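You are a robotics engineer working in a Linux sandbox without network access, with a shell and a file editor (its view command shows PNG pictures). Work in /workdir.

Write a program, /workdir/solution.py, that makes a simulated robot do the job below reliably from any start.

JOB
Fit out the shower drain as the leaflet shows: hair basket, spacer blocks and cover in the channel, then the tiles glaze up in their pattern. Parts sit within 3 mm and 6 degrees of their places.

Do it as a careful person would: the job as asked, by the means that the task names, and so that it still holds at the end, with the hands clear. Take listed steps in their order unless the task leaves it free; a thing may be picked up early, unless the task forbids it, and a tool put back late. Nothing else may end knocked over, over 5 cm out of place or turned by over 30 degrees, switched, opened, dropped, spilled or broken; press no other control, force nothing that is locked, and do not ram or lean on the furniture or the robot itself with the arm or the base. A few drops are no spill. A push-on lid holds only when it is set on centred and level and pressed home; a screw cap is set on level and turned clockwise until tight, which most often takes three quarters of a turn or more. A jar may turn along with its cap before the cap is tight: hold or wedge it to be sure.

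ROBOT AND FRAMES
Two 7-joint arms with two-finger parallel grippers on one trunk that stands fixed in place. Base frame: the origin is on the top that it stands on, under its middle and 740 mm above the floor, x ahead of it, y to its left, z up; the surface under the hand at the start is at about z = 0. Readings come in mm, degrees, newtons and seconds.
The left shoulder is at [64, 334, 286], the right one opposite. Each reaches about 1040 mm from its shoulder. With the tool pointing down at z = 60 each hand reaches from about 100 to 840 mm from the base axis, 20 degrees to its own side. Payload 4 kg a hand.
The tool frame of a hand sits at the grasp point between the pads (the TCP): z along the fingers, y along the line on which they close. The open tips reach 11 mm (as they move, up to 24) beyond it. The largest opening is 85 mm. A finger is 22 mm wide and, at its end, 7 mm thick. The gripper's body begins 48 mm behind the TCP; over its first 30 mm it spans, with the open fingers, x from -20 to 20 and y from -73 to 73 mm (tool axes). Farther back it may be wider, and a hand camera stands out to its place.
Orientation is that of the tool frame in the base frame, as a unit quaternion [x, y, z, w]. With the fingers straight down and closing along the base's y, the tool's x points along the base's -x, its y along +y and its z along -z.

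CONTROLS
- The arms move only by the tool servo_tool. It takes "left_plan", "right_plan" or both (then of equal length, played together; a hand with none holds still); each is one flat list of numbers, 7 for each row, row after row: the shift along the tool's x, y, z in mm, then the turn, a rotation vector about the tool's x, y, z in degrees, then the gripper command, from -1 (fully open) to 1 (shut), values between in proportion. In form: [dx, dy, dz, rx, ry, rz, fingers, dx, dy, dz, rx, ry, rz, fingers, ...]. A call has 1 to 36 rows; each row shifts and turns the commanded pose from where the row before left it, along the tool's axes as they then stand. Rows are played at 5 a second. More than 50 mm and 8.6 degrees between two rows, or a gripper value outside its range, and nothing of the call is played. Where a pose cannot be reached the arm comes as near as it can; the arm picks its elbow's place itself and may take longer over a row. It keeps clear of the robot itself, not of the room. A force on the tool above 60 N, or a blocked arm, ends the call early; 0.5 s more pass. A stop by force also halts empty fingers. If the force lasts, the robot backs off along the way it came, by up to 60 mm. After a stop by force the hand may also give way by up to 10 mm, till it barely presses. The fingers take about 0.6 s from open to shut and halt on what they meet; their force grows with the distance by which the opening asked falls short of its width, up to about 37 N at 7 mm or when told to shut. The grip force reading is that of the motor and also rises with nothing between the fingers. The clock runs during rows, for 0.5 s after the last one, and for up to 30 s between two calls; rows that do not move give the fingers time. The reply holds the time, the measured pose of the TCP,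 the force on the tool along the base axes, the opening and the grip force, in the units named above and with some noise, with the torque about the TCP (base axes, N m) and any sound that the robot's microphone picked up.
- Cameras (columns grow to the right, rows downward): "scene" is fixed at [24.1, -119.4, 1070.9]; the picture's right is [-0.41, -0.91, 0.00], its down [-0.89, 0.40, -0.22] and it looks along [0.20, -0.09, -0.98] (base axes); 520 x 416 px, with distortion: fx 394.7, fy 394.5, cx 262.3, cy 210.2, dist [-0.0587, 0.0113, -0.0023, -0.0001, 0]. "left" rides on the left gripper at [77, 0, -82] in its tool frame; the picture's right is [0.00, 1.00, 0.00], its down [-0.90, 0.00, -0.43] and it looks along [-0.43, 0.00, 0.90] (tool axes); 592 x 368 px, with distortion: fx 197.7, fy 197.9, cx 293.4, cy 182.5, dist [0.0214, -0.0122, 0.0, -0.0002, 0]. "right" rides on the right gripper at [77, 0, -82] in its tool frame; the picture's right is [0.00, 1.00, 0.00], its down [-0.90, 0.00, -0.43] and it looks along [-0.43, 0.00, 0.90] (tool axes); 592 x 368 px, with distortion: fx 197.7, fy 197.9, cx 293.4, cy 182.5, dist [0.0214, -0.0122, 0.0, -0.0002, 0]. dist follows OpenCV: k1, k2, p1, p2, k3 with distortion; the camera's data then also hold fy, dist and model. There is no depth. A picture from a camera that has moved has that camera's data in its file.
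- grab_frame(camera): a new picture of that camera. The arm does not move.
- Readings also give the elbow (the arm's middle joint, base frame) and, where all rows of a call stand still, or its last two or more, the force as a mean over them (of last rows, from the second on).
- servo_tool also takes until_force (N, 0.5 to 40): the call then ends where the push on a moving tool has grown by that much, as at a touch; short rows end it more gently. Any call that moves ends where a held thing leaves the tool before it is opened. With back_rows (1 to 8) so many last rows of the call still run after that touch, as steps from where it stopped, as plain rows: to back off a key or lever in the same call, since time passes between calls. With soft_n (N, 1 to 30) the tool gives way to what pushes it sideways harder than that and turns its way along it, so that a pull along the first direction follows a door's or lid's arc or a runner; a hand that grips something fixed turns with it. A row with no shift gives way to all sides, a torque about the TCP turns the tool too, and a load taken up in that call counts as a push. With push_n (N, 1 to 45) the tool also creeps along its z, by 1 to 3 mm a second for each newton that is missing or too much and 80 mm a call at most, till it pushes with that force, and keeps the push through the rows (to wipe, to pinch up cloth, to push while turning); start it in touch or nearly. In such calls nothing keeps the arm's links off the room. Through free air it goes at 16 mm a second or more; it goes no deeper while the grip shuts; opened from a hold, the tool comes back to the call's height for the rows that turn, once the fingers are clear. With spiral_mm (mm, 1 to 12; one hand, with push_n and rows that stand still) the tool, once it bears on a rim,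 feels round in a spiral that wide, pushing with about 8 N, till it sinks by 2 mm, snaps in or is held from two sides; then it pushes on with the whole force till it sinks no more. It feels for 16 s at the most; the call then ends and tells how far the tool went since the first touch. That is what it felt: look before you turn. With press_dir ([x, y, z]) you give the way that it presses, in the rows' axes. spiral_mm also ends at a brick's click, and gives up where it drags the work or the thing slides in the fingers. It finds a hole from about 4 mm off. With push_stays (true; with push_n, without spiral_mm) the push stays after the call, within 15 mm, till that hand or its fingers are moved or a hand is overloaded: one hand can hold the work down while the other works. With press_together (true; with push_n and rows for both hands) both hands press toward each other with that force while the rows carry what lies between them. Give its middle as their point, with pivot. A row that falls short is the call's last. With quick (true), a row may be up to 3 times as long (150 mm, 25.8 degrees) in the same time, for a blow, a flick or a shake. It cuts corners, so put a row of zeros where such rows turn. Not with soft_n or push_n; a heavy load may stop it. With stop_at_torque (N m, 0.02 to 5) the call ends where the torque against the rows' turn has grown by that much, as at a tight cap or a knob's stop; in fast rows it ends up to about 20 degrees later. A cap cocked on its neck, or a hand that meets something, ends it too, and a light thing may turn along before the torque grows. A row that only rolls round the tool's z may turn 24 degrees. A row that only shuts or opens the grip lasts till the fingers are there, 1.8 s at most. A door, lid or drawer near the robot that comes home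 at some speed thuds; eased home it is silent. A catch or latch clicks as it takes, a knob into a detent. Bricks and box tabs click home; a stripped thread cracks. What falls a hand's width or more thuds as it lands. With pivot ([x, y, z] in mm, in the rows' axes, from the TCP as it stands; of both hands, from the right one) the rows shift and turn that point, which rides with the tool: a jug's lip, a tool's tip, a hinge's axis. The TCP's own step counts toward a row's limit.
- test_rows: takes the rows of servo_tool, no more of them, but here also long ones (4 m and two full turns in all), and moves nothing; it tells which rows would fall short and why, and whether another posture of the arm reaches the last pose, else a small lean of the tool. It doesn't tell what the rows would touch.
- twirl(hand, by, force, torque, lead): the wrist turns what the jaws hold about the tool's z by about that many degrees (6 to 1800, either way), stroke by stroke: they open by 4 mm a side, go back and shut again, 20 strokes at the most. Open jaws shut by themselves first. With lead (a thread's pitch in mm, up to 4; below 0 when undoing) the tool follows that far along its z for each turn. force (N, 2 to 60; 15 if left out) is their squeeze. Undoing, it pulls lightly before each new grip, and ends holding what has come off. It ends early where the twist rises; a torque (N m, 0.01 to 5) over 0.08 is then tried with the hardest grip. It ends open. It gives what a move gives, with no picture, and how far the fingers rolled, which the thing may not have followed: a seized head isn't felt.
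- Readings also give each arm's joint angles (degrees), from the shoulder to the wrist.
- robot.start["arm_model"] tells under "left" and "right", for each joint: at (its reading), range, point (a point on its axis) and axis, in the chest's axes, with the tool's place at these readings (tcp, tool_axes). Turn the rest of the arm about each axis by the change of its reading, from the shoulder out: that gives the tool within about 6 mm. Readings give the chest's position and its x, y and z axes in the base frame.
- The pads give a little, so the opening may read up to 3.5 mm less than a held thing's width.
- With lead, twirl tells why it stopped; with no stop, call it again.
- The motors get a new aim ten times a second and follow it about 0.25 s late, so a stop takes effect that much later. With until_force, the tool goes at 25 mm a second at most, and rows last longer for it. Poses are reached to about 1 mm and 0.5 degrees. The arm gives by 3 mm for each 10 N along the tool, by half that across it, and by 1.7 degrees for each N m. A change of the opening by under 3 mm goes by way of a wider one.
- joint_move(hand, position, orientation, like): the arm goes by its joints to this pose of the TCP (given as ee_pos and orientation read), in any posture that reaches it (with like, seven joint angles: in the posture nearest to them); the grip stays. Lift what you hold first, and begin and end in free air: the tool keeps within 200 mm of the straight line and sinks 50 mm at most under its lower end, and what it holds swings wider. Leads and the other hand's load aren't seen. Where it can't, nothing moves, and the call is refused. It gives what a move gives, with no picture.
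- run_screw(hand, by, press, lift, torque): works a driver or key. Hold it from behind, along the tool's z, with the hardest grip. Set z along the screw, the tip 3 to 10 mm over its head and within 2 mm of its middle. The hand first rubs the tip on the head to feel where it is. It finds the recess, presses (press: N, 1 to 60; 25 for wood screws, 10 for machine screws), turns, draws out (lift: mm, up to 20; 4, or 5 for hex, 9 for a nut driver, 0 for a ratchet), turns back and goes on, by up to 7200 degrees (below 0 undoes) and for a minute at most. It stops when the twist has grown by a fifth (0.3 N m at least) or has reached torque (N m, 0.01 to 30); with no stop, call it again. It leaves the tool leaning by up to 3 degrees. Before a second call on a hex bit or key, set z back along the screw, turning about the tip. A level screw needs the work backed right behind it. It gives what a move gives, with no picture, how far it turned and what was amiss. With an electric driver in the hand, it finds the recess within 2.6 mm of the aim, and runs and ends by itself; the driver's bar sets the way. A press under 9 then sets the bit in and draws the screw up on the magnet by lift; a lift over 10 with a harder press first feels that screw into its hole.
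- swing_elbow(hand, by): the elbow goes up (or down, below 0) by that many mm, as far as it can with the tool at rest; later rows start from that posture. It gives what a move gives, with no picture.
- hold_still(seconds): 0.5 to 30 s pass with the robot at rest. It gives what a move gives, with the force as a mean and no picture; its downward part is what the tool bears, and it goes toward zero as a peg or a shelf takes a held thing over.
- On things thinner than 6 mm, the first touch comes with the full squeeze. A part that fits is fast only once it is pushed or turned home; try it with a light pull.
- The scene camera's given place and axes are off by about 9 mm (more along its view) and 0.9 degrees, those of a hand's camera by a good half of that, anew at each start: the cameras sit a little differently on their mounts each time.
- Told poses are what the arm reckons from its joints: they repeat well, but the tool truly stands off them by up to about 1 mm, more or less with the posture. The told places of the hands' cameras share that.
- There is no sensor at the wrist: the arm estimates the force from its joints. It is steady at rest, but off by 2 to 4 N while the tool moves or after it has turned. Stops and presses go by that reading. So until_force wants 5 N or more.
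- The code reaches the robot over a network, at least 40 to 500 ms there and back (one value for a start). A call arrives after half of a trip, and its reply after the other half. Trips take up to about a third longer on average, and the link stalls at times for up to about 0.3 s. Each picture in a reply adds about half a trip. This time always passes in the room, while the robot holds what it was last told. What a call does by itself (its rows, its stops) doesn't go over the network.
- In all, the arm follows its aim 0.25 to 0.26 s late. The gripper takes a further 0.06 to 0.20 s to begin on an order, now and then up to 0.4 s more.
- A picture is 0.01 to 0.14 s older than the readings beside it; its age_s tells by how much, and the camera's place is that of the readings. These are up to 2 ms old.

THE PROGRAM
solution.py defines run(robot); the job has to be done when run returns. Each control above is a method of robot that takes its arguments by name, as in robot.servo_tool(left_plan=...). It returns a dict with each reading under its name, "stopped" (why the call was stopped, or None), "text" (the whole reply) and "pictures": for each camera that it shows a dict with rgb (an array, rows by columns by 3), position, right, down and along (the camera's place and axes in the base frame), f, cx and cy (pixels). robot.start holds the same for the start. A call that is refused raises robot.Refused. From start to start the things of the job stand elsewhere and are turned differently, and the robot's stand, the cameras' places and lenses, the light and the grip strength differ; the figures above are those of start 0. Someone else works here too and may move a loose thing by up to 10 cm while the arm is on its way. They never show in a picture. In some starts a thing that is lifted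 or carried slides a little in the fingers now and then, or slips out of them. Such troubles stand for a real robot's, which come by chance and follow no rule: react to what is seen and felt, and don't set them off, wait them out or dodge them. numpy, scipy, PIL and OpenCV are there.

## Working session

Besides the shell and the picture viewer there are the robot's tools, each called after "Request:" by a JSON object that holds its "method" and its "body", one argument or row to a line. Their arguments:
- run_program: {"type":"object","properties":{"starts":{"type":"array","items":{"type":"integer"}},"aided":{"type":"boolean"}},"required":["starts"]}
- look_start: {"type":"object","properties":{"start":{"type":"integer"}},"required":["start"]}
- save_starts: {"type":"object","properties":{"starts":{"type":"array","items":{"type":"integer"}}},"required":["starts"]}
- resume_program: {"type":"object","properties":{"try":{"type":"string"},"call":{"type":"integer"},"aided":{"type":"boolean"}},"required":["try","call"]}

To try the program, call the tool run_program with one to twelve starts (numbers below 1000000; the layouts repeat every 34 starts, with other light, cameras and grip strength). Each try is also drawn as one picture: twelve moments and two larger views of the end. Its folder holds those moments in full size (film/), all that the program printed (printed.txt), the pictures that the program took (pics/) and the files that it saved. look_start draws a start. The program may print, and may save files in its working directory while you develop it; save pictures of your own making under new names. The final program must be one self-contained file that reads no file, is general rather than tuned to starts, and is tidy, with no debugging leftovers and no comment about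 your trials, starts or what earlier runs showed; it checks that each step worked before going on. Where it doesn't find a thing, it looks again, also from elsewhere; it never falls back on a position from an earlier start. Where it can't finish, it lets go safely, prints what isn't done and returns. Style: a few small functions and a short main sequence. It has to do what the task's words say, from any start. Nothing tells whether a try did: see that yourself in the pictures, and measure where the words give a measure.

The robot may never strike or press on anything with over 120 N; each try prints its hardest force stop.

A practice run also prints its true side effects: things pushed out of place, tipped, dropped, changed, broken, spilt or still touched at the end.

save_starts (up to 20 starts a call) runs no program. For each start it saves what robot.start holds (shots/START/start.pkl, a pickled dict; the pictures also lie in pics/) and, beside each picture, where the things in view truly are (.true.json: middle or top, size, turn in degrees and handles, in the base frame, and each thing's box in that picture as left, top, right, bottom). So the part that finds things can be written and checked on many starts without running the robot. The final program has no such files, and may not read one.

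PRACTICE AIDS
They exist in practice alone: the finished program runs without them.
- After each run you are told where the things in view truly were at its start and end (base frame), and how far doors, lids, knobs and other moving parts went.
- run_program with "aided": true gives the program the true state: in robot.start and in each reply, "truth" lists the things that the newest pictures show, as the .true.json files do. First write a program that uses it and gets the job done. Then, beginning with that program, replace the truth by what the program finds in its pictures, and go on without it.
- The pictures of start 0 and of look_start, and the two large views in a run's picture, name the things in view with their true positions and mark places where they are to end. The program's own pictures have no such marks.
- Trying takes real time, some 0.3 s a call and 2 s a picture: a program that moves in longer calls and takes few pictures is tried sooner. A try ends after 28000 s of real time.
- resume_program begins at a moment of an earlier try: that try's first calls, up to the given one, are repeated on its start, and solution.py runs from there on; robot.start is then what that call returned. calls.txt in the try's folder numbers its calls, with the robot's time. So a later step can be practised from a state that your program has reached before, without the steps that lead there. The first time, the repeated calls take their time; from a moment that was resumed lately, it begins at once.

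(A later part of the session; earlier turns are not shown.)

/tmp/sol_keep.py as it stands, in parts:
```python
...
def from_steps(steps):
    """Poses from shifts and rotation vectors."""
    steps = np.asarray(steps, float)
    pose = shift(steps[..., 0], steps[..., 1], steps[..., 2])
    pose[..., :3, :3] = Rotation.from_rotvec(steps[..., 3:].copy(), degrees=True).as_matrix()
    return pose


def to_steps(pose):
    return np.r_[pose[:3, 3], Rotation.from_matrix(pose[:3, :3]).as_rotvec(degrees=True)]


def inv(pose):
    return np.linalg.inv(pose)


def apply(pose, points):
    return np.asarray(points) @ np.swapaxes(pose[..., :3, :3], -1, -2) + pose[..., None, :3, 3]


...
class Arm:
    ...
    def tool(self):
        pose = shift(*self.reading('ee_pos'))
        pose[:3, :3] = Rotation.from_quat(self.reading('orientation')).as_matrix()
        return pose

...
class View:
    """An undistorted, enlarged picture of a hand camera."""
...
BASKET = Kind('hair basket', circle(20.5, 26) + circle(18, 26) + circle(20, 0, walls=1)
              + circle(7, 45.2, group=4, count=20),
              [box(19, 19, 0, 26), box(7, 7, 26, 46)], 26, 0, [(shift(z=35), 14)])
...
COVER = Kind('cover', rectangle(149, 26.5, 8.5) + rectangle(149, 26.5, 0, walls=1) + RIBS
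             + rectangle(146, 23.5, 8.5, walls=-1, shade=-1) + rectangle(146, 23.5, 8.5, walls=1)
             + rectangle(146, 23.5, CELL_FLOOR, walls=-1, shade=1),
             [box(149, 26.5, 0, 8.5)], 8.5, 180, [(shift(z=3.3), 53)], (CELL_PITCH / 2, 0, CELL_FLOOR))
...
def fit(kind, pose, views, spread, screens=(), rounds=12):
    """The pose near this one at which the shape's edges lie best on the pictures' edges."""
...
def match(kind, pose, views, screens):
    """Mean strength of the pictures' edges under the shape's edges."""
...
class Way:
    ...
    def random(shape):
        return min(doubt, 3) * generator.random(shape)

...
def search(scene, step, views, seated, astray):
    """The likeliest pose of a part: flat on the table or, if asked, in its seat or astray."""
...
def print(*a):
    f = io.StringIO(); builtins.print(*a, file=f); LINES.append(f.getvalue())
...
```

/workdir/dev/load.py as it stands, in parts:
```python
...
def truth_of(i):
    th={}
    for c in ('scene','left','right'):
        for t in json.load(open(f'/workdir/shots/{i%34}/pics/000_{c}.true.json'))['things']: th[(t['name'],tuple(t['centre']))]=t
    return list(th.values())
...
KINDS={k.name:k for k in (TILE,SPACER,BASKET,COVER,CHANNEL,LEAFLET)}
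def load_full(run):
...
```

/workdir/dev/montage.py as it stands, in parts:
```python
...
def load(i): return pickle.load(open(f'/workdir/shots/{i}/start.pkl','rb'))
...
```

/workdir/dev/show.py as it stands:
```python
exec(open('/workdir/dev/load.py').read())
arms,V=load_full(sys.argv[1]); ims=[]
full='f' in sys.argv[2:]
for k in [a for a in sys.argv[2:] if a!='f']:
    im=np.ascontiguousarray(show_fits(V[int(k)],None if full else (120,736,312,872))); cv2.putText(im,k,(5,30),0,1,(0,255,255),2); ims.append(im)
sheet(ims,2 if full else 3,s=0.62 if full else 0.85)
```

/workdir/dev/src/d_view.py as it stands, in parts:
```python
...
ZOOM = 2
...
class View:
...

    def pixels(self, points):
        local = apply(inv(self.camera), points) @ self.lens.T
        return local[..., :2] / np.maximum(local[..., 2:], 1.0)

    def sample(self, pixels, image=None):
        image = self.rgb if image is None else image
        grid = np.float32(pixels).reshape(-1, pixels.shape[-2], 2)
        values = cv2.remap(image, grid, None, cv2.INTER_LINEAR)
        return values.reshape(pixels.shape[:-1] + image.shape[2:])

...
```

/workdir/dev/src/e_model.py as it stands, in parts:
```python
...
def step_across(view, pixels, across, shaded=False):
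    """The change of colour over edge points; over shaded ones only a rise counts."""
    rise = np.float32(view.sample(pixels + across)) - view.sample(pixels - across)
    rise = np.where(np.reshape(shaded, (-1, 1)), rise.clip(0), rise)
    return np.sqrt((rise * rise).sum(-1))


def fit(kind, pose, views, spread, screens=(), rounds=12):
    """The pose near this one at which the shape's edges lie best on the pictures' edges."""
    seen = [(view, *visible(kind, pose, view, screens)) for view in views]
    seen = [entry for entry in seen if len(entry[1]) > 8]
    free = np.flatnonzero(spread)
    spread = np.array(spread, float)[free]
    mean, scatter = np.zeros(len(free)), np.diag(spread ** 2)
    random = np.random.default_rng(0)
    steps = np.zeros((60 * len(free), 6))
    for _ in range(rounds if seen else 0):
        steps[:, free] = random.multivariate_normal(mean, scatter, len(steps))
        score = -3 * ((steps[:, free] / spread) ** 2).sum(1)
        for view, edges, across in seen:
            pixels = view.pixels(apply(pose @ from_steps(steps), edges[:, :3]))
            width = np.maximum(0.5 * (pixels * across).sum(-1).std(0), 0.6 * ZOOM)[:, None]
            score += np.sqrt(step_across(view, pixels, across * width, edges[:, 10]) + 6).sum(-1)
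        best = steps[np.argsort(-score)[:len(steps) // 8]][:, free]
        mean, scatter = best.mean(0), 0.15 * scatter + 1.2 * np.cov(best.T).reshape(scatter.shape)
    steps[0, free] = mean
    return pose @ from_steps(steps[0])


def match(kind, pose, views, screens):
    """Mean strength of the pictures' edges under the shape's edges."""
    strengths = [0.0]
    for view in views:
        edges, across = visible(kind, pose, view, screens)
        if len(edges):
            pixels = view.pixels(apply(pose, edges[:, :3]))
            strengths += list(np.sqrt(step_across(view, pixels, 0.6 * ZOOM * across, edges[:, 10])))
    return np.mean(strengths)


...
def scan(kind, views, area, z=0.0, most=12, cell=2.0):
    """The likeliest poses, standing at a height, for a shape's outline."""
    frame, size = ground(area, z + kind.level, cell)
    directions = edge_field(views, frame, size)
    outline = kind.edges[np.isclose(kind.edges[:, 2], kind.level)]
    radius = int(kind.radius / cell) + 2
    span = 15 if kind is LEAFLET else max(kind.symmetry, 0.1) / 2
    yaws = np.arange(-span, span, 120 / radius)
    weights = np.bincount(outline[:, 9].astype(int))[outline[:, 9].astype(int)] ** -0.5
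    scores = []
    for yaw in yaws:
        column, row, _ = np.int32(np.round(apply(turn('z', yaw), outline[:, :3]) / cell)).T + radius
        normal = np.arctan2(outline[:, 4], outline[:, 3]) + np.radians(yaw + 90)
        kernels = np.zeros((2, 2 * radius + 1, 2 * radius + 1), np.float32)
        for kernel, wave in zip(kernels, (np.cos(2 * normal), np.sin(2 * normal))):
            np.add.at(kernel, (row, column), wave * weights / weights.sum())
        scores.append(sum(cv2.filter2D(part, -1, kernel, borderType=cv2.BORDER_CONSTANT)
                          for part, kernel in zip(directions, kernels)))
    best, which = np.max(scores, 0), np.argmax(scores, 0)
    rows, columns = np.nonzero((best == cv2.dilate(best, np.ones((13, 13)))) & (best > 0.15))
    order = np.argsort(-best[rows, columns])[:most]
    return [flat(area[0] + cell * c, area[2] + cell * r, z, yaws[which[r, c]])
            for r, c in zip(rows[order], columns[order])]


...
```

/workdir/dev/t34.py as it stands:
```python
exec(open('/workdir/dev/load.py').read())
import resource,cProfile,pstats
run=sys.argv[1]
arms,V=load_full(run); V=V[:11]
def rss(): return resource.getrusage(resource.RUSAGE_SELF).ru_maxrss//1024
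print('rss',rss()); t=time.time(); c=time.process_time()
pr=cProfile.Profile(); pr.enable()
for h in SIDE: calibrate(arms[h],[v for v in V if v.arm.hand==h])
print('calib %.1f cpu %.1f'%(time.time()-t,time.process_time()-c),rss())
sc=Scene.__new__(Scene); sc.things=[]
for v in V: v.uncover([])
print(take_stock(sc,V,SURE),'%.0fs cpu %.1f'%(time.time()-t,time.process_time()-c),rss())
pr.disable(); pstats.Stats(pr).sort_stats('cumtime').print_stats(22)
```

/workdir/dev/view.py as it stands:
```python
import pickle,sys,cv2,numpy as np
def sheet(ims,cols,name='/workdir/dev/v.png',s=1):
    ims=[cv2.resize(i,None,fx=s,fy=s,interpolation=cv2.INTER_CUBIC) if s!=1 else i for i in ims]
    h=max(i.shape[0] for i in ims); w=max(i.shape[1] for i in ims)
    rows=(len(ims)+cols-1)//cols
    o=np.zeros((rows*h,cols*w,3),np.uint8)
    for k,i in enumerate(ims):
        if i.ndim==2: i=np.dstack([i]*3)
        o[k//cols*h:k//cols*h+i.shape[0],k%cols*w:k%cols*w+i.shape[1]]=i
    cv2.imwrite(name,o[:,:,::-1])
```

```bash
cd /workdir/runs; f(){ grep -v '^ *[0-9.]*     [lr] ' 012_start$1/dbg.txt | awk -v a=$2 -v b=$3 '$1>a && $1<b' | cut -c1-170; echo; }; f 403 975 1290; f 286 545 625; f 50 1335 1383; awk '$1>296 && $1<306' 012_start86/dbg.txt | cut -c1-200
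```

```text
 978.6 TRY 1 l blue tile up -0.1 local [ 0.47 -0.63 -0.06] gauge [0.43 0.08] cam [-1.  0.] cell -122
 982.4  v77 l blue tile True (295.3 -261.7 64.0 | 90.7) d [ 0.19 -0.2   0.42] [0.93 0.46 0.86 0.82  nan] TRUE [295.0, -262.0, 70.0] 0.0 tilt 0
 983.4 SEAT blue tile True [ 0.65 -0.83  0.  ] yaw 0.4 tip 0.0
 983.4 PLAN blue tile (129.4 -252.7 0.0 | -25.7) -> (296.2 -507.4 64.0 | 90.4) left tilt -31 lean 31 cost 5.8 45 True doubt 0
 993.6  v78 l blue tile True (129.2 -253.1 0.0 | 64.3) d [-0.46 -0.04 -0.02] [0.86 0.86 0.93 0.86  nan] TRUE [129.0, -253.0, 6.0] 65.0 tilt 0
 997.6  v79 l blue tile True (129.6 -252.5 0.0 | 64.9) d [ 0.67 -0.06  0.57] [0.75 0.89 0.89 0.89  nan] TRUE [129.0, -253.0, 6.0] 65.0 tilt 0
1011.6  v80 held blue tile (295.8 -507.6 99.5 | 90.1) dx 0.38 base moved [-1.55 -0.04 -0.03] TRUE [295.0, -508.0, 105.0] 90.0 tilt 0
1017.4 TRY 1 l blue tile up 3.6 local [-0.86  0.06 -0.29] gauge [-2.42  0.08] cam [0. 0.] cell 123
1023.5 TRY 2 l blue tile up 2.0 local [ 0.42 -0.41  0.18] gauge [-1.14 -0.39] cam [0. 0.] cell 123
1029.3 TRY 3 l blue tile up 2.1 local [-2.07 -0.21  0.1 ] gauge [-3.63 -0.19] cam [0. 0.] cell 123
1035.6 TRY 4 l blue tile up 1.8 local [-0.97  1.04 -0.41] gauge [-2.52  1.06] cam [0. 0.] cell 123
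1043.0 TRY 5 l blue tile up 2.0 local [ 0.01 -0.43  0.05] gauge [-1.54 -0.41] cam [0. 0.] cell 123
1049.1 TRY 6 l blue tile up 1.9 local [1.86 1.22 0.08] gauge [0.3  1.24] cam [0. 0.] cell 123
1055.2 TRY 7 l blue tile up 2.3 local [-2.79 -1.53  0.05] gauge [-4.35 -1.5 ] cam [0. 0.] cell 123
1061.4 TRY 8 l blue tile up 2.1 local [ 0.55 -1.28  0.08] gauge [-1.01 -1.26] cam [0. 0.] cell 123
1067.5 TRY 9 l blue tile up 2.0 local [-1.39  1.28  0.21] gauge [-2.94  1.3 ] cam [0. 0.] cell 123
1073.5 TRY 10 l blue tile up 1.6 local [ 2.05 -0.16  0.12] gauge [ 0.5  -0.15] cam [0. 0.] cell 123
1079.5 TRY 11 l blue tile up 2.2 local [-3.38 -0.54 -0.18] gauge [-4.94 -0.52] cam [0. 0.] cell 123
1080.9 TROUBLE the blue tile does not go down into its place
1147.6 FOUND blue tile (128.7 -253.8 0.0 | -24.8) [0. 0. 1.]
1147.6 PLAN blue tile (128.7 -253.8 0.0 | -24.8) -> (380.0 -50.0 0.0 | 90.0) left tilt 17 lean 17 cost 6.9 45 False doubt 1
1172.6  v84 l blue tile True (128.9 -253.8 0.0 | -115.2) d [-0.06  0.14 -0.43] [0.93 0.71 0.92 0.89  nan] TRUE [129.0, -254.0, 6.0] 65.0 tilt 0
1176.6  v85 l blue tile True (128.7 -253.6 0.0 | -115.6) d [-0.12 -0.26 -0.43] [0.89 0.71 0.9  0.74  nan] TRUE [129.0, -254.0, 6.0] 65.0 tilt 0
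1193.1  v86 held blue tile (380.1 -49.3 99.7 | 90.0) dx 0.56 base moved [0. 0. 0.] TRUE [380.0, -51.0, 105.0] -89.0 tilt 0
1201.4 TRY 1 l blue tile up -0.0 local [-0.05  0.1   0.  ] gauge [-0.05  0.1 ] cam [-1.  0.] cell -336
1205.2  v87 l blue tile True (380.1 -50.7 0.0 | 91.0) d [-0.67 -0.19  0.99] [0.93 0.89 0.84 0.82  nan] TRUE [380.0, -52.0, 6.0] -89.0 tilt 0
1207.1 PLAN blue tile (380.1 -50.7 0.0 | 91.0) -> (296.0 -508.9 64.0 | 90.2) right tilt 0 lean 0 cost 2.1 45 True doubt 1
1236.6  v88,89,90 r cover True (294.6 -385.2 60.0 | 90.4) d [1.14 1.06 0.2 ] [ nan 0.85 0.95 0.89  nan] TRUE [295.0, -385.0, 64.0] -90.0 tilt 0
1236.6 PLAN blue tile (380.1 -50.7 0.0 | 91.0) -> (295.4 -507.7 64.0 | 90.4) right tilt 0 lean 0 cost 2.1 45 True doubt 1
1244.0  v91 r blue tile True (379.2 -51.3 0.0 | -179.3) d [ 0.91  0.57 -0.27] [0.89 0.89 0.92 0.86  nan] TRUE [380.0, -52.0, 6.0] -89.0 tilt 0
1248.1  v92 r blue tile True (379.5 -51.3 0.0 | -179.2) d [-0.29 -0.01  0.11] [0.89 0.79 0.88 0.68  nan] TRUE [380.0, -52.0, 6.0] -89.0 tilt 0
1259.4  v93 held blue tile (295.4 -507.3 100.1 | 90.2) dx 0.08 base moved [0.55 0.17 0.17] TRUE [295.0, -508.0, 106.0] 180.0 tilt 0
1264.6 TRY 1 r blue tile up 4.5 local [-0.25 -1.04  0.12] gauge [ 0.3  -1.24] cam [-1.  0.] cell 122
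1269.6 TRY 2 r blue tile up 2.8 local [ 1.06  0.35 -0.36] gauge [1.61 0.15] cam [-1.  0.] cell 122
1274.8 TRY 3 r blue tile up 4.5 local [-1.68  0.37  0.12] gauge [-1.13  0.17] cam [-1.  0.] cell 122
1280.7 TRY 4 r blue tile up 0.1 local [-0.73  1.36 -0.2 ] gauge [-0.18  1.16] cam [-1.  0.] cell 122
1284.7  v94 r blue tile True (295.8 -508.0 64.0 | 90.3) d [-0.06 -1.64 -0.04] [0.89 0.25 0.89 0.93  nan] TRUE [294.0, -508.0, 70.0] -180.0 tilt 0
1285.7 SEAT blue tile True [-0.79 -0.27  0.  ] yaw -0.2 tip 0.0

 548.8 TRY 1 l white tile up 0.7 local [-0.4  -0.21  0.16] gauge [-0.    0.86] cam [-1.  0.] cell 74
 552.7  v61 l white tile True (194.9 -307.5 64.0 | 90.1) d [ 0.28  0.13 -0.09] [0.93 0.93 0.89 0.89  nan] TRUE [195.0, -308.0, 70.0] 0.0 tilt 0
 553.6 SEAT white tile True [-0.12 -0.08  0.  ] yaw 0.1 tip 0.0
 553.6 PLAN blue tile (259.5 99.4 0.0 | -36.5) -> (194.6 -111.4 64.0 | 90.1) left tilt 0 lean 0 cost 1.4 45 True doubt 0
 560.3  v62 l blue tile True (259.9 99.7 0.0 | 143.7) d [-0.18 -0.42  0.12] [0.89 0.89 0.9  0.89  nan] TRUE [260.0, 99.0, 6.0] -37.0 tilt 0
 564.2  v63 l blue tile True (259.4 99.8 0.0 | 143.3) d [ 0.51  0.18 -0.39] [0.86 0.93 0.9  0.75  nan] TRUE [260.0, 99.0, 6.0] -37.0 tilt 0
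 572.5  v64 held blue tile (194.6 -111.6 99.5 | 90.2) dx 0.17 base moved [-0.05  0.63 -0.2 ] TRUE [195.0, -113.0, 105.0] -90.0 tilt 0
 577.8 TRY 1 l blue tile up 2.5 local [-0.12 -0.07  0.12] gauge [-0.17  0.13] cam [-1.  0.] cell -123
 582.7 TRY 2 l blue tile up 4.5 local [ 1.74 -0.21  0.04] gauge [ 1.7  -0.01] cam [-1.  0.] cell -123
 588.2 TRY 3 l blue tile up 2.7 local [-0.95 -0.04  0.12] gauge [-1.    0.16] cam [-1.  0.] cell -123
 593.2 TRY 4 l blue tile up 4.5 local [-0.05  1.69  0.12] gauge [-0.1   1.89] cam [-1.  0.] cell -123
 598.3 TRY 5 l blue tile up 2.7 local [-0.69 -0.98  0.04] gauge [-0.74 -0.78] cam [-1.  0.] cell -123
 603.5 TRY 6 l blue tile up 4.4 local [0.75 1.39 0.12] gauge [0.7  1.59] cam [-1.  0.] cell -123
 608.7 TRY 7 l blue tile up 2.8 local [-1.52 -1.14  0.12] gauge [-1.57 -0.94] cam [-1.  0.] cell -123
 614.4 TRY 8 l blue tile up 0.0 local [ 1.33 -1.55  0.12] gauge [ 1.27 -1.35] cam [-1.  0.] cell -123
 618.0  v65 l blue tile True (196.3 -110.3 64.0 | 90.6) d [0.19 0.1  0.46] [0.93 0.61 0.86 0.82  nan] TRUE [196.0, -111.0, 70.0] -90.0 tilt 0
 619.0 SEAT blue tile True [ 1.52 -1.44  0.  ] yaw 0.6 tip 0.0
 619.0 PLAN blue tile (353.9 123.6 0.0 | -38.3) -> (195.0 -356.8 64.0 | 90.0) left tilt 0 lean 0 cost 1.7 45 True doubt 0
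 624.6  v66 l blue tile True (353.8 124.5 0.0 | 141.6) d [ 0.59 -0.65 -0.15] [0.89 0.93 0.9  0.75  nan] TRUE [355.0, 124.0, 6.0] 141.0 tilt 0

1336.6  v103 held green tile (294.9 -357.2 100.2 | 90.2) dx 0.36 base moved [-0.78  0.11 -0.07] TRUE [295.0, -359.0, 106.0] 180.0 tilt 0
1341.4 TRY 1 r green tile up 4.5 local [-0.22 -1.38  0.  ] gauge [ 0.56 -1.52] cam [-1.  0.] cell -24
1346.5 TRY 2 r green tile up 2.7 local [ 1.87 -0.26  0.05] gauge [ 2.65 -0.41] cam [-1.  0.] cell -24
1351.6 TRY 3 r green tile up 2.9 local [-1.83 -0.67  0.  ] gauge [-1.05 -0.81] cam [-1.  0.] cell -24
1356.5 TRY 4 r green tile up 4.6 local [ 0.36  1.37 -0.14] gauge [1.15 1.22] cam [-1.  0.] cell -24
1361.3 TRY 5 r green tile up 4.3 local [-0.25 -1.38 -0.08] gauge [ 0.53 -1.52] cam [-1.  0.] cell -24
1366.2 TRY 6 r green tile up 4.3 local [1.45 1.67 0.02] gauge [2.23 1.52] cam [-1.  0.] cell -24
1371.5 TRY 7 r green tile up 2.9 local [-0.54 -1.09  0.04] gauge [ 0.25 -1.24] cam [-1.  0.] cell -24
1377.0 TRY 8 r green tile up -0.3 local [ 1.19 -1.54 -0.06] gauge [ 1.97 -1.69] cam [-1.  0.] cell -24
1381.0  v104 r green tile True (296.3 -357.5 64.0 | 90.5) d [-1.43  0.14  0.27] [0.89 0.79 0.93 0.54  nan] TRUE [297.0, -358.0, 70.0] -180.0 tilt 0
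1382.0 SEAT green tile True [0.24 1.4  0.  ] yaw 0.2 tip 0.0
1382.0 PLAN white tile (350.0 -166.5 0.0 | -10.8) -> (295.4 -455.3 64.0 | 90.3) right tilt 0 lean 0 cost 1.9 45 True doubt 0

 297.1  v26 held orange spacer block (209.7 -109.6 99.9 | 44.8) dx 0.13 base moved [-0.  0. -0.] TRUE [210.0, -109.0, 107.0] -45.0 tilt 0
 302.6     l NO  [ 213.3 -107.3   47.8] miss [-0.09 -0.09  7.2 ] op 22.0 F [-1.2  4.9 -2.7] stopped in row 23 (left hand): the force on the tool changed by as much as was asked; the  G
 302.6 TRY 1 l orange spacer block up 17.3 local [-0.34 -0.58  0.27] gauge [-0.34 -0.58] cam [0. 0.] cell -134
 303.6     l ok  [ 213.  -107.1   50.1] miss [-0.3  0.2 -0.7] op 22.0 F [-1.   4.  -2.8]  
 303.6 TROUBLE the orange spacer block does not go down into its place
 305.8     l ok  [ 212.9 -106.9  130.7] miss [-0.1  0.2  0.2] op 22.0 F [ 0.8  1.2 -3.2]  
```

```bash
cd /workdir/runs; awk '$1>997 && $1<1038' 012_start403/dbg.txt | cut -c1-140; awk '$1>1336 && $1<1358' 012_start50/dbg.txt | cut -c1-140; cd ../dev; python3 show.py 012_start403 79 80 93 94
```

```text
 997.6     l ok  [ 131.3 -250.8   52.3] miss [ 0.62 -0.71 -0.02] op 55.2 F [-0.6 -1.  -0.9]  G
 997.6  v79 l blue tile True (129.6 -252.5 0.0 | 64.9) d [ 0.67 -0.06  0.57] [0.75 0.89 0.89 0.89  nan] TRUE [129.0, -253.0, 6.0] 65.0 tilt 
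 999.1     l ok  [ 129.7 -248.8   38.6] miss [-0.94 -0.58  0.02] op 55.2 F [0.8 1.6 1.4]  G
1000.5     l ok  [ 132.1 -248.9   29.5] miss [-0.11 -0.55 -0.04] op 55.2 F [ 1.  -1.7  0.6]  G
1002.1     l ok  [ 131.9 -248.9   29.6] miss [-0.31 -0.55  0.06] op 44.9 F [ 0.5 -2.   1.5]  
1004.3     l ok  [ 131.5 -249.2  129.3] miss [-0.4 -0.3 -0.3] op 44.9 F [ 0.6 -1.5 -1. ]  
1011.6  v80 held blue tile (295.8 -507.6 99.5 | 90.1) dx 0.38 base moved [-1.55 -0.04 -0.03] TRUE [295.0, -508.0, 105.0] 90.0 tilt 0
1013.6     l ok  [ 296.4 -504.4  108.8] miss [0.19 0.02 0.2 ] op 44.9 F [ 0.6  0.1 -2.3]  G
1015.3     l ok  [ 295.  -503.6   98.4] miss [-0.81  0.67 -1.  ] op 44.9 F [ 0.  -0.6 -0.6]  G
1017.4     l NO  [ 295.9 -504.8   97.2] miss [-0.9   0.11  4.59] op 44.9 F [0.5 0.3 0.8] stopped in row 6 (left hand): the force on the tool
1017.4 TRY 1 l blue tile up 3.6 local [-0.86  0.06 -0.29] gauge [-2.42  0.08] cam [0. 0.] cell 123
1018.6     l ok  [ 296.  -504.2  107. ] miss [ 0.1  0.6 -1.1] op 44.9 F [-0.3  0.5 -0.7]  
1019.4     l ok  [ 295.4 -503.7  109.5] miss [-0.49 -0.05  0.3 ] op 44.9 F [ 0.1 -0.2 -0.4]  G
1021.0     l ok  [ 296.4 -502.9   99.5] miss [-0.08  0.09  0.2 ] op 44.9 F [ 1.3 -0.6  1.3]  G
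1023.5     l NO  [ 296.4 -503.7   95.6] miss [ 0.32 -0.56  4.2 ] op 44.9 F [-0.7  1.4 -0.3] stopped in row 7 (left hand): the force on the t
1023.5 TRY 2 l blue tile up 2.0 local [ 0.42 -0.41  0.18] gauge [-1.14 -0.39] cam [0. 0.] cell 123
1024.9     l ok  [ 296.1 -502.7  108.1] miss [-0.3  1.  -0. ] op 44.9 F [-1.3  1.6 -4.4]  
1025.9     l ok  [ 296.1 -505.1  107. ] miss [-0.2   1.35 -1.1 ] op 44.9 F [-0.1  0.1 -0.3]  G
1027.3     l ok  [ 295.9 -505.6   99.7] miss [-0.29  1.19 -1.01] op 44.9 F [ 2.1 -0.9  0. ]  G
1029.3     l NO  [ 296.2 -506.1   95.7] miss [-0.11  0.53  3.09] op 44.9 F [-1.2  0.8  3.3]  G
1029.3 TRY 3 l blue tile up 2.1 local [-2.07 -0.21  0.1 ] gauge [-3.63 -0.19] cam [0. 0.] cell 123
1030.7     l NO  [ 296.  -505.8  104.9] miss [-0.2  0.3 -3.2] op 44.9 F [-1.8 -0.4 -0.8]  
1032.2     l ok  [ 294.8 -504.1  108.6] miss [0.   0.15 0.5 ] op 44.9 F [ 0.2 -0.3 -1.1]  G
1033.8     l ok  [ 294.9 -504.8   99. ] miss [ 0.1 -0.4 -0.1] op 44.9 F [-1.6  0.3 -0.4]  G
1035.6     l NO  [ 295.  -505.    95.4] miss [ 0.3  -1.15  3.7 ] op 44.9 F [ 1.  -1.6  3.7]  G
1035.6 TRY 4 l blue tile up 1.8 local [-0.97  1.04 -0.41] gauge [-2.52  1.06] cam [0. 0.] cell 123
1037.0     l NO  [ 294.4 -504.2  104.1] miss [-0.6  0.8 -4. ] op 44.9 F [ 1.2  0.2 -0.1]  
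1336.6  v103 held green tile (294.9 -357.2 100.2 | 90.2) dx 0.36 base moved [-0.78  0.11 -0.07] TRUE [295.0, -359.0, 106.0] 180.0 tilt 0
1338.6     r ok  [ 294.1 -361.6  107.9] miss [-0.65  0.1   0.1 ] op 44.7 F [-0.5  0.4  0.2]  G
1340.2     r ok  [ 295.8 -360.9   99.8] miss [0.25 0.45 0.4 ] op 44.7 F [ 0.4  0.7 -1.2]  G
1341.4     r NO  [ 296.2 -361.2   98. ] miss [1.56 0.49 6.9 ] op 44.7 F [1.6 0.8 0.7] stopped in row 3 (right hand): the force on the tool c
1341.4 TRY 1 r green tile up 4.5 local [-0.22 -1.38  0.  ] gauge [ 0.56 -1.52] cam [-1.  0.] cell -24
1342.6     r ok  [ 295.6 -361.2  108. ] miss [-0.6  0.  -0. ] op 44.7 F [-0.5  0.8 -0.2]  
1343.4     r ok  [ 295.1 -360.8  107.8] miss [-0.39 -0.76 -0.2 ] op 44.7 F [ 1.9 -0.3 -1.4]  G
1345.0     r ok  [ 295.  -359.    99.4] miss [-0.28  0.28 -0.3 ] op 44.7 F [-0.4  0.2 -1. ]  G
1346.5     r NO  [ 295.2 -359.5   96.2] miss [0.04 0.82 4.4 ] op 44.7 F [-1.5 -0.3  0.6] stopped in row 5 (right hand): the force on the too
1346.5 TRY 2 r green tile up 2.7 local [ 1.87 -0.26  0.05] gauge [ 2.65 -0.41] cam [-1.  0.] cell -24
1347.7     r ok  [ 294.5 -359.3  108. ] miss [-0.7  0.2 -0. ] op 44.7 F [0.9 1.2 0.3]  
1348.5     r ok  [ 294.9 -363.1  107.8] miss [-0.7  -0.46 -0.2 ] op 44.7 F [ 0.1  0.6 -0.8]  G
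1350.1     r ok  [ 294.9 -362.6   99.2] miss [-0.7  -0.62 -0.5 ] op 44.7 F [-0.6 -2.3 -1.6]  G
1351.6     r NO  [ 295.5 -362.9   96.4] miss [-0.1  -1.07  4.4 ] op 44.7 F [0.1 2.2 1. ] stopped in row 5 (right hand): the force on the too
1351.6 TRY 3 r green tile up 2.9 local [-1.83 -0.67  0.  ] gauge [-1.05 -0.81] cam [-1.  0.] cell -24
1352.8     r ok  [ 295.6 -361.9  108.4] miss [0.1 1.  0.4] op 44.7 F [ 0.7  1.  -0.5]  
1353.6     r ok  [ 293.4 -361.7  107.7] miss [-0.19  0.55  0.11] op 44.7 F [ 0.1  0.1 -0.5]  G
1355.2     r ok  [ 294.3 -361.6   99.2] miss [ 0.41  0.19 -0.2 ] op 44.7 F [0.5 0.1 0.5]  G
1356.5     r NO  [ 293.5 -361.1   98.1] miss [0.22 0.34 6.4 ] op 44.7 F [ 0.3 -1.6  0.1] stopped in row 3 (right hand): the force on the too
1356.5 TRY 4 r green tile up 4.6 local [ 0.36  1.37 -0.14] gauge [1.15 1.22] cam [-1.  0.] cell -24
1357.7     r ok  [ 293.5 -361.4  108. ] miss [ 0.  -0.3 -0. ] op 44.7 F [-1.4  0.5 -1.8]  
```

View /workdir/dev/v.png

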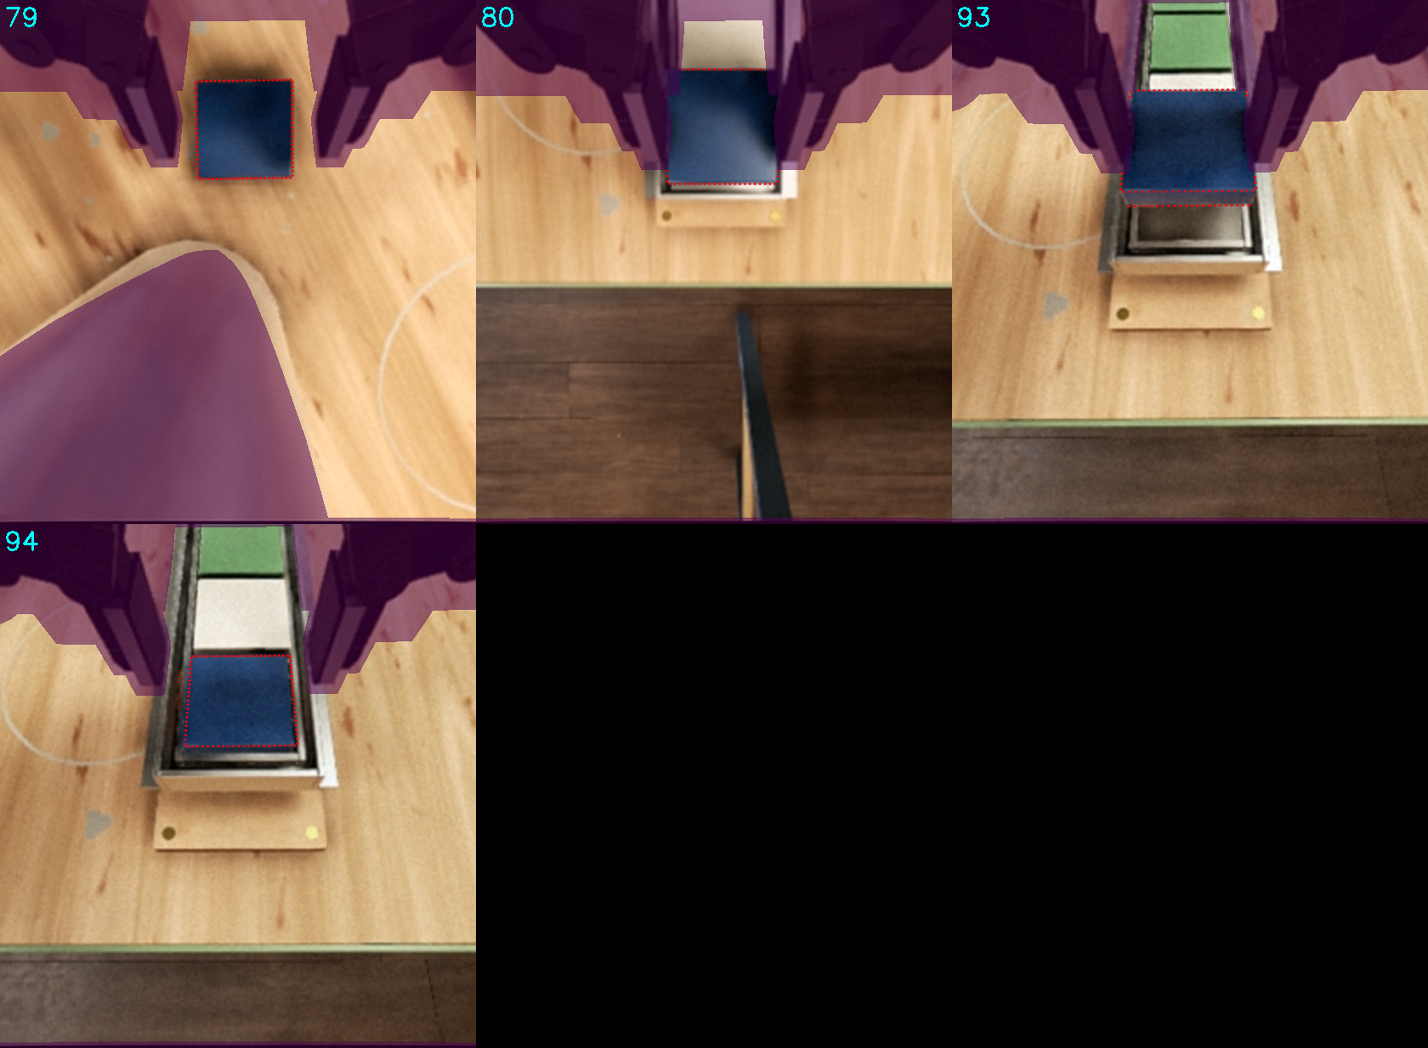

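```bash
cd /workdir/dev; cat > t36.py <<'E'
import re,glob,numpy as np
np.set_printoptions(precision=2,suppress=True,linewidth=200)
rows=[]
for f in glob.glob('/workdir/runs/012*/dbg.txt'):
    prev=None
    for l in open(f):
        m=re.match(r' *([\d.]+)     ([lr]) (ok|NO) +\[([^\]]*)\] miss \[([^\]]*)\] op ([\d.]+) F \[([^\]]*)\](.*)',l)
        if not m: continue
        t=float(m[1]); p=np.array(m[4].split(),float); e=np.array(m[5].split(),float); cur=(t,m[2],m[3],p,e,m[8].strip().endswith('G'))
        if prev and prev[1]==cur[1] and prev[2]=='ok' and cur[5] and t-prev[0]<3.5:
            b=np.array([60,330 if m[2]=='l' else -330]); u=p[:2]-b; r=np.linalg.norm(u); u/=r; R=np.array([u,[-u[1],u[0]]])
            cmd=(p-e)-(prev[3]-prev[4])
            rows.append((m[2]=='l',m[3]=='ok',r,*(R@e[:2]),*(R@prev[4][:2]),*(R@cmd[:2]),cmd[2],e[2],prev[4][2]))
        prev=cur
A=np.array(rows,float); print(len(A))
for name,sel in (('left ok',(A[:,0]==1)&(A[:,1]==1)),('right ok',(A[:,0]==0)&(A[:,1]==1)),('left NO',(A[:,0]==1)&(A[:,1]==0)),('right NO',(A[:,0]==0)&(A[:,1]==0))):
    B=A[sel&(A[:,9]<-4)&(np.abs(A[:,3:5]).max(1)<3)&(np.abs(A[:,7:9]).max(1)<3)]
    for k,n in ((0,'radial'),(1,'tangential')):
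        X=np.c_[np.ones(len(B)),B[:,5+k],B[:,7+k]]; y=B[:,3+k]; c=np.linalg.lstsq(X,y,rcond=None)[0]; c1=np.linalg.lstsq(X[:,:2],y,rcond=None)[0]
        print(name,len(B),n,'miss mean %.2f sd %.2f'%(y.mean(),y.std()),'sd of (miss-prev) %.2f'%(y-B[:,5+k]).std(),'fit',c,'res %.2f'%(y-X@c).std(),'fit1',c1,'res %.2f'%(y-X[:,:2]@c1).std())
E
python3 t36.py
```

```text
910
left ok 378 radial miss mean -0.04 sd 0.49 sd of (miss-prev) 0.42 fit [0.01 0.69 0.06] res 0.39 fit1 [0.   0.65] res 0.39
left ok 378 tangential miss mean -0.03 sd 0.46 sd of (miss-prev) 0.40 fit [-0.    0.63  0.01] res 0.36 fit1 [-0.    0.62] res 0.36
right ok 237 radial miss mean -0.11 sd 0.47 sd of (miss-prev) 0.39 fit [-0.02  0.73  0.11] res 0.36 fit1 [-0.03  0.66] res 0.36
right ok 237 tangential miss mean -0.07 sd 0.47 sd of (miss-prev) 0.38 fit [-0.    0.71  0.01] res 0.36 fit1 [-0.   0.7] res 0.36
left NO 69 radial miss mean 0.04 sd 0.62 sd of (miss-prev) 0.47 fit [ 0.26  0.85 -0.28] res 0.46 fit1 [0.25 0.98] res 0.47
left NO 69 tangential miss mean 0.01 sd 0.41 sd of (miss-prev) 0.29 fit [ 0.05  0.66 -0.26] res 0.25 fit1 [0.05 0.76] res 0.27
right NO 106 radial miss mean 0.03 sd 0.57 sd of (miss-prev) 0.43 fit [ 0.07  0.6  -0.47] res 0.39 fit1 [0.1 0.8] res 0.42
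right NO 106 tangential miss mean 0.03 sd 0.58 sd of (miss-prev) 0.39 fit [ 0.06  0.87 -0.33] res 0.38 fit1 [0.07 1.02] res 0.39
```

```bash
cd /workdir/dev; cp -r src src_012; python3 - <<'E'
import re
p='src/d_view.py'; s=open(p).read()
s=s.replace('''    def pixels(self, points):
        local = apply(inv(self.camera), points) @ self.lens.T
        return local[..., :2] / np.maximum(local[..., 2:], 1.0)
''','''    def pixels(self, points, pose=np.eye(4)):
        """Where points, given in the frame of one pose or of several, lie in the picture."""
        onto = np.float32(self.lens @ (inv(self.camera) @ pose)[..., :3, :])
        local = onto[..., :3] @ np.float32(points).T + onto[..., 3:]
        column, row, depth = np.moveaxis(local, -2, 0)
        return np.stack([column / depth.clip(1), row / depth.clip(1)], -1)
''')
s=s.replace("grid = np.float32(pixels).reshape","grid = np.asarray(pixels, np.float32).reshape")
open(p,'w').write(s)
p='src/e_model.py'; s=open(p).read()
s=s.replace('''    rise = np.float32(view.sample(pixels + across)) - view.sample(pixels - across)
    rise = np.where(np.reshape(shaded, (-1, 1)), rise.clip(0), rise)
    return np.sqrt((rise * rise).sum(-1))
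''','''    across = np.float32(across)
    rise = np.float32(view.sample(pixels + across)) - view.sample(pixels - across)
    least = np.outer(np.where(shaded, 0, -255), np.ones(3)).astype(np.float32)
    return np.sqrt(np.square(np.maximum(rise, least)) @ np.ones(3, np.float32))
''')
s=s.replace('''        for view, edges, across in seen:
            pixels = view.pixels(apply(pose @ from_steps(steps), edges[:, :3]))
            width = np.maximum(0.5 * (pixels * across).sum(-1).std(0), 0.6 * ZOOM)[:, None]
''','''        poses = pose @ from_steps(steps)
        for view, edges, across in seen:
            pixels = view.pixels(edges[:, :3], poses)
            width = np.maximum(0.5 * (pixels[:30] * across).sum(-1).std(0), 0.6 * ZOOM)[:, None]
''')
s=s.replace("view.pixels(apply(pose, edges[:, :3]))","view.pixels(edges[:, :3], pose)")
s=s.replace('''    scores = []
    for yaw in yaws:''','''    best, best_yaw = np.zeros((2, size[1], size[0]), np.float32)
    for yaw in yaws:''')
s=s.replace('''        scores.append(sum(cv2.filter2D(part, -1, kernel, borderType=cv2.BORDER_CONSTANT)
                          for part, kernel in zip(directions, kernels)))
    best, which = np.max(scores, 0), np.argmax(scores, 0)
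''','''        score = sum(cv2.filter2D(part, -1, kernel, borderType=cv2.BORDER_CONSTANT)
                    for part, kernel in zip(directions, kernels))
        best_yaw[score > best] = yaw
        best = np.maximum(best, score)
''')
s=s.replace("z, yaws[which[r, c]])","z, float(best_yaw[r, c]))")
open(p,'w').write(s)
E
python3 t34.py 012_start249 | cut -c1-130 | head -30
```

```text
rss 565
calib 2.3 cpu 3.1 565
[] 28s cpu 30.0 565
         9594332 function calls (9594261 primitive calls) in 28.290 seconds

   Ordered by: cumulative time
   List reduced from 359 to 22 due to restriction <22>

   ncalls  tottime  percall  cumtime  percall filename:lineno(function)
        1    0.000    0.000   25.955   25.955 <string>:815(take_stock)
        6    0.005    0.001   25.918    4.320 <string>:794(candidates)
      143    0.654    0.005   11.696    0.082 <string>:557(fit)
        6    0.292    0.049    7.876    1.313 <string>:626(scan)
      309    0.113    0.000    6.331    0.020 {built-in method builtins.sum}
     1734    0.279    0.000    6.238    0.004 <string>:591(support)
      927    0.008    0.000    6.218    0.007 <string>:642(<genexpr>)
      618    6.210    0.010    6.210    0.010 {filter2D}
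     1694    0.023    0.000    6.176    0.004 <string>:606(belief)
    44332    2.198    0.000    6.009    0.000 <string>:549(step_across)
    90659    2.623    0.000    5.878    0.000 <string>:348(pixels)
    20537    0.876    0.000    5.374    0.000 <string>:533(visible)
       61    0.002    0.000    5.084    0.083 {built-in method builtins.max}
     1584    0.002    0.000    5.083    0.003 <string>:801(<lambda>)
   109398    0.163    0.000    3.592    0.000 <string>:355(sample)
   109398    3.332    0.000    3.332    0.000 {remap}
   221092    3.273    0.000    3.273    0.000 {method 'reduce' of 'numpy.ufunc' objects}
        2    0.005    0.002    2.311    1.155 <string>:698(calibrate)
    69141    0.034    0.000    1.933    0.000 {method 'sum' of 'numpy.ndarray' objects}
       11    0.005    0.000    1.808    0.164 <string>:687(table_features)
```

```bash
cd /workdir/dev; cat > t37.py <<'E'
exec(open('/workdir/dev/load.py').read())
import re
out=[]
for run in sorted(glob.glob('/workdir/runs/012*/full.pkl')):
    run=run.split('/')[-2]; ks=[int(m) for m in re.findall(r' v(\d+) held',open(f'/workdir/runs/{run}/dbg.txt').read())]
    arms,V=load_full(run)
    for k in ks:
        v=V[k]; name,before,after,*_=v.entry['fits'][0]; kind=KINDS[name]
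        tr=[t for t in v.entry['truth'] if name.split()[-1] in t['name'] and 'leaflet' not in t['name']]
        tr=min(tr,key=lambda t:np.linalg.norm(np.array(t['centre'])-before[:3,3])); H={'hair basket':23,'spacer block':7,'cover':4.25,'tile':5.5}[name]
        v.arm=copy(v.arm); v.entry=None
        out.append((run[9:],k,name,before,(np.array(tr['centre'])-(0,0,H)),tr.get('tilt'),v))
    del V
for o in out:
    v=o[-1]; v.arm.shared=None; v.framed=None; 
pickle.dump([(*o[:-1],dict(rgb=cv2.imencode('.png',o[-1].rgb[:,300:900])[1],open=cv2.imencode('.png',o[-1].open)[1],lens=o[-1].lens,tool=o[-1].tool,mount=o[-1].arm.mount)) for o in out],open('/workdir/dev/held.pkl','wb')); print(len(out))
E
python3 t37.py
cat > t38.py <<'E'
exec(open('/workdir/dev/load.py').read())
class O: pass
def mk(d):
    v=View.__new__(View); v.rgb=np.zeros((736,1184,3),np.uint8); v.rgb[:,300:900]=cv2.imdecode(d['rgb'],-1); v.open=cv2.imdecode(d['open'],-1); v.open[:,:305]=0; v.open[:,895:]=0; v.lens=d['lens']; v.tool=d['tool']; v.arm=O(); v.arm.mount=d['mount']; return v
H=pickle.load(open('/workdir/dev/held.pkl','rb'))
if __name__=='__main__':
  sx,sz,st=map(float,sys.argv[1:4]); res={}
  for run,k,name,before,true,tilt,d in H:
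    v=mk(d); kind=KINDS[name]; closing=np.round(abs((inv(before)@v.tool)[:3,1]))
    spread=np.r_[sx*(1-closing[:2]),sz,closing*st]
    if kind is COVER: spread[0]=0; spread[4]/=4
    if kind is BASKET: spread=np.array([sx,sx,sz,0,0,0])
    p=fit(kind,before,[v],spread); s=to_steps(inv(before)@p); dz=true[2]-before[2,3]
    res.setdefault(name,[]).append((s[2],dz))
    if abs(s[2])>0.9 or abs(dz)>1.2 or tilt>1: print(run,k,name,'fit',s,'true dz %.1f'%dz,'tilt',tilt,'hand tilt %.0f'%np.degrees(np.arcsin(-v.tool[2,0])))
  for n,r in res.items(): r=np.array(r); ok=abs(r[:,1])<1.2; print(n,len(r),'fit z mean %.2f sd %.2f'%(r[ok,0].mean(),r[ok,0].std()))
E
python3 t38.py 0.4 1.8 2
```

```text
127
139 59 tile fit [-0.37  0.   -1.67  0.   -0.73  0.  ] true dz 0.0 tilt 0 hand tilt -0
175 38 tile fit [ 0.07  0.   -2.2   0.    1.83  0.  ] true dz -0.7 tilt 3 hand tilt 10
175 67 tile fit [-0.02  0.   -2.57  0.   -0.99  0.  ] true dz -2.6 tilt 0 hand tilt -0
249 82 tile fit [ 0.15  0.    1.04 -0.   -0.88 -0.  ] true dz -0.2 tilt 1 hand tilt -25
316 20 spacer block fit [-0.   -0.07 -2.17  0.49  0.    0.  ] true dz -1.7 tilt 4 hand tilt 31
316 84 tile fit [ 0.25 -0.   -1.01  0.    0.05  0.  ] true dz 0.8 tilt 0 hand tilt -10
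316 88 tile fit [ 0.2   0.   -1.53 -0.   -0.16 -0.  ] true dz 0.3 tilt 0 hand tilt -10
368 80 cover fit [ 0.   -0.    2.13 -0.    0.35  0.  ] true dz -0.3 tilt 0 hand tilt 10
403 16 hair basket fit [ 0.07 -0.14  0.93 -0.   -0.   -0.  ] true dz 0.5 tilt 0 hand tilt -10
433 16 hair basket fit [-0.19 -0.01  0.27  0.   -0.   -0.  ] true dz 1.7 tilt 0 hand tilt -10
50 30 spacer block fit [-0.02  0.   -2.3   0.   -0.51 -0.  ] true dz -2.9 tilt 0 hand tilt -0
50 39 spacer block fit [-0.08 -0.   -2.47 -0.   -0.56  0.  ] true dz -2.8 tilt 0 hand tilt 0
50 48 spacer block fit [-0.11  0.   -2.58  0.   -1.14  0.  ] true dz -2.7 tilt 1 hand tilt -0
86 26 spacer block fit [-0.26  0.    1.77  0.    0.41  0.  ] true dz 0.1 tilt 0 hand tilt -24
86 32 spacer block fit [-0.23  0.    1.76  0.    0.72  0.  ] true dz 0.4 tilt 0 hand tilt -24
86 46 spacer block fit [-0.05  0.    1.41 -0.   -0.42  0.  ] true dz 0.4 tilt 0 hand tilt -0
86 72 tile fit [ 0.22 -0.    0.97  0.    1.5  -0.  ] true dz 0.3 tilt 0 hand tilt -23
hair basket 11 fit z mean 0.25 sd 0.43
spacer block 32 fit z mean 0.45 sd 0.51
cover 21 fit z mean 0.06 sd 0.58
tile 63 fit z mean -0.17 sd 0.56
```

```bash
cd /workdir/dev; cat > t39.py <<'E'
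import re,glob,numpy as np
from scipy.stats import norm
from scipy.optimize import minimize
np.set_printoptions(precision=2,suppress=True,linewidth=200)
R=[]
for f in glob.glob('/workdir/runs/012*/dbg.txt'):
    grp=[]
    for l in open(f):
        m=re.search(r'TRY (\d+) (\w) (\w+) (\w+).* up ([-\d.]+) local \[([^\]]*)\] gauge \[([^\]]*)\] cam \[([^\]]*)\] cell ([-\d]+)',l)
        if not m or m[4] not in('tile','spacer'): continue
        if m[1]=='1': R.append([])
        R[-1].append((m[4]=='tile',float(m[5]),*map(float,m[6].split()[:2]),*map(float,m[7].split()),float(m[8].split()[0]),float(m[9])))
R=[np.array(r) for r in R]
for kind,play in ((1,1.0),(0,1.2)):
    G=[r[:6] for r in R if r[0,0]==kind and r[-1,1]<1.1 and r[0,6]==-1 and abs(r[0,7])<125]
    print('kind',kind,len(G),'first-try',np.mean([len(g)==1 for g in G]).round(2),'base moved',np.mean([g[0,4:6]-g[0,2:4] for g in G],0),np.std([g[0,4:6]-g[0,2:4] for g in G],0))
    E=np.random.default_rng(0).normal(size=(1500,2))
    for w in (0,0.5,1):
        def nll(p):
            e=E*np.abs(p[2:4])+p[:2]; L=0
            for g in G:
                o=w*g[:,2:4]+(1-w)*g[:,4:6]; d=np.abs(o[None]-e[:,None]); pin=norm.cdf((play-d)/0.25).prod(-1)*.96+.02
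                L-=np.log(np.where(g[:,1]<1.1,pin,1-pin).prod(1).mean())
            return L
        r=minimize(nll,[0,0,.5,.5],method='Nelder-Mead',options=dict(xatol=.02,fatol=.02)); print('  local weight',w,'bias',r.x[:2],'sd',np.abs(r.x[2:]),'nll %.1f'%r.fun)
E
python3 t39.py
```

```text
kind 1 55 first-try 0.84 base moved [0.32 0.08] [0.44 0.41]
  local weight 0 bias [0.39 0.03] sd [0.01 0.  ] nll 22.2
  local weight 0.5 bias [0. 0.] sd [0.3  0.21] nll 26.6
  local weight 1 bias [0. 0.] sd [0.37 0.28] nll 31.0
kind 0 22 first-try 0.64 base moved [ 1.16 -0.17] [0.42 0.46]
  local weight 0 bias [ 0.   -0.01] sd [0.95 1.24] nll 41.5
  local weight 0.5 bias [0. 0.] sd [0.  1.3] nll 31.7
  local weight 1 bias [ 0.34 -0.24] sd [0.01 1.25] nll 29.3
```

```bash
cd /workdir/dev; cat > t40.py <<'E'
exec(open('/workdir/dev/load.py').read())
import re
for f in sorted(glob.glob('/workdir/runs/012*/dbg.txt')):
    st=int(f.split('start')[1].split('/')[0]); tr=truth_of(st); jet={22:(594,237),29:(594,237)}.get(st%34) or [t for t in tr if t['name']=='jet leaflet'][0]['centre']; C=np.array(jet[:2])-(299,620)
    o='%3d %s '%(st,C); n=0
    for l in open(f):
        m=re.search(r'TRY (\d+)',l)
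        if m: n=m[1]
        m=re.search(r' ([lr]) channel True \(([-\d.]+) ([-\d.]+)',l)
        if m: o+=' G%s(%.1f %.1f)'%(m[1],float(m[2])-C[0],float(m[3])-C[1])
        m=re.search(r'orange spacer block True \(([-\d.]+) ([-\d.]+) 46.0.*TRUE \[([-\d.]+), ([-\d.]+)',l)
        if m: o+=' S%s(%.1f %.1f | %.0f %.0f)'%(n,float(m[1])-C[0],float(m[2])-C[1],float(m[3])-C[0],float(m[4])-C[1])
    print(o)
E
python3 t40.py
```

```text
139 [ 195. -183.]  Gl(0.2 0.1) S5(0.2 -110.2 | 1 -110) S1(-1.1 110.8 | -1 111)
175 [ 195. -183.]  Gr(0.1 -0.4) Gl(-0.4 -0.9) S1(-2.0 -110.2 | -1 -110) S1(-0.9 110.3 | 0 111)
213 [ 295. -383.]  Gr(0.0 0.0) S1(-1.2 -110.7 | -1 -111) Gl(0.3 -0.9) S1(-0.1 110.7 | 0 111)
249 [ 295. -383.]  Gr(-0.8 0.7) S1(-1.7 -110.0 | -1 -111) Gl(-0.7 -1.7) S1(-1.3 110.1 | 0 111)
286 [ 195. -233.]  Gl(0.3 0.1) S5(-1.2 -109.4 | 0 -109) S1(-1.1 110.9 | 0 111)
316 [ 195. -383.]  Gl(-0.2 0.0) Gr(-0.1 -0.2) S5(-1.0 -110.9 | 0 -111) S1(-1.1 110.2 | -1 110)
368 [ 295. -483.]  Gr(0.0 -0.2) S5(-1.6 -110.1 | -1 -110) S1(-0.4 111.0 | 0 111)
403 [ 295 -383]  Gl(0.4 -1.3) Gr(-0.3 -0.6) S5(-1.4 -110.6 | -1 -111) S1(-0.2 109.5 | 0 109)
433 [ 295. -383.]  Gl(-0.3 0.0) Gr(0.4 -1.6) S5(-0.9 -110.8 | -1 -110) S1(-1.6 110.7 | -1 111)
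 50 [ 295. -383.]  Gr(-0.6 -0.1) Gr(-0.4 -0.2) Gr(-0.8 -0.1) Gr(-0.6 0.0) S5(-1.7 -109.7 | -1 -110) Gl(0.2 -0.1) S1(-0.2 110.5 | 0 110)
 86 [ 295. -383.]  Gr(-0.5 0.1) Gr(-0.4 0.3) S1(-0.7 -110.0 | 0 -111) Gl(-0.8 -1.2) S2(-1.5 109.8 | 0 110)
```

```bash
cd /workdir; ls runs/012_start50/film | tr '\n' ' '; python3 - <<'E'
import cv2,glob,numpy as np
f=[sorted(glob.glob(f'/workdir/runs/012_start{s}/film/*.png'))[3] for s in (50,286,368,175)]
ims=[cv2.imread(x) for x in f]; print([i.shape for i in ims])
ims=[cv2.resize(i,(700,int(700*i.shape[0]/i.shape[1]))) for i in ims]
cv2.imwrite('/workdir/dev/v.png',np.vstack([np.hstack(ims[:2]),np.hstack(ims[2:])]))
E
```

```text
00_0s.png 01_52s.png 02_126s.png 03_225s.png 04_316s.png 05_446s.png 06_617s.png 07_857s.png 08_1124s.png 09_1385s.png 10_1628s.png 11_1835s.png [(400, 640, 3), (400, 640, 3), (400, 640, 3), (400, 640, 3)]
```

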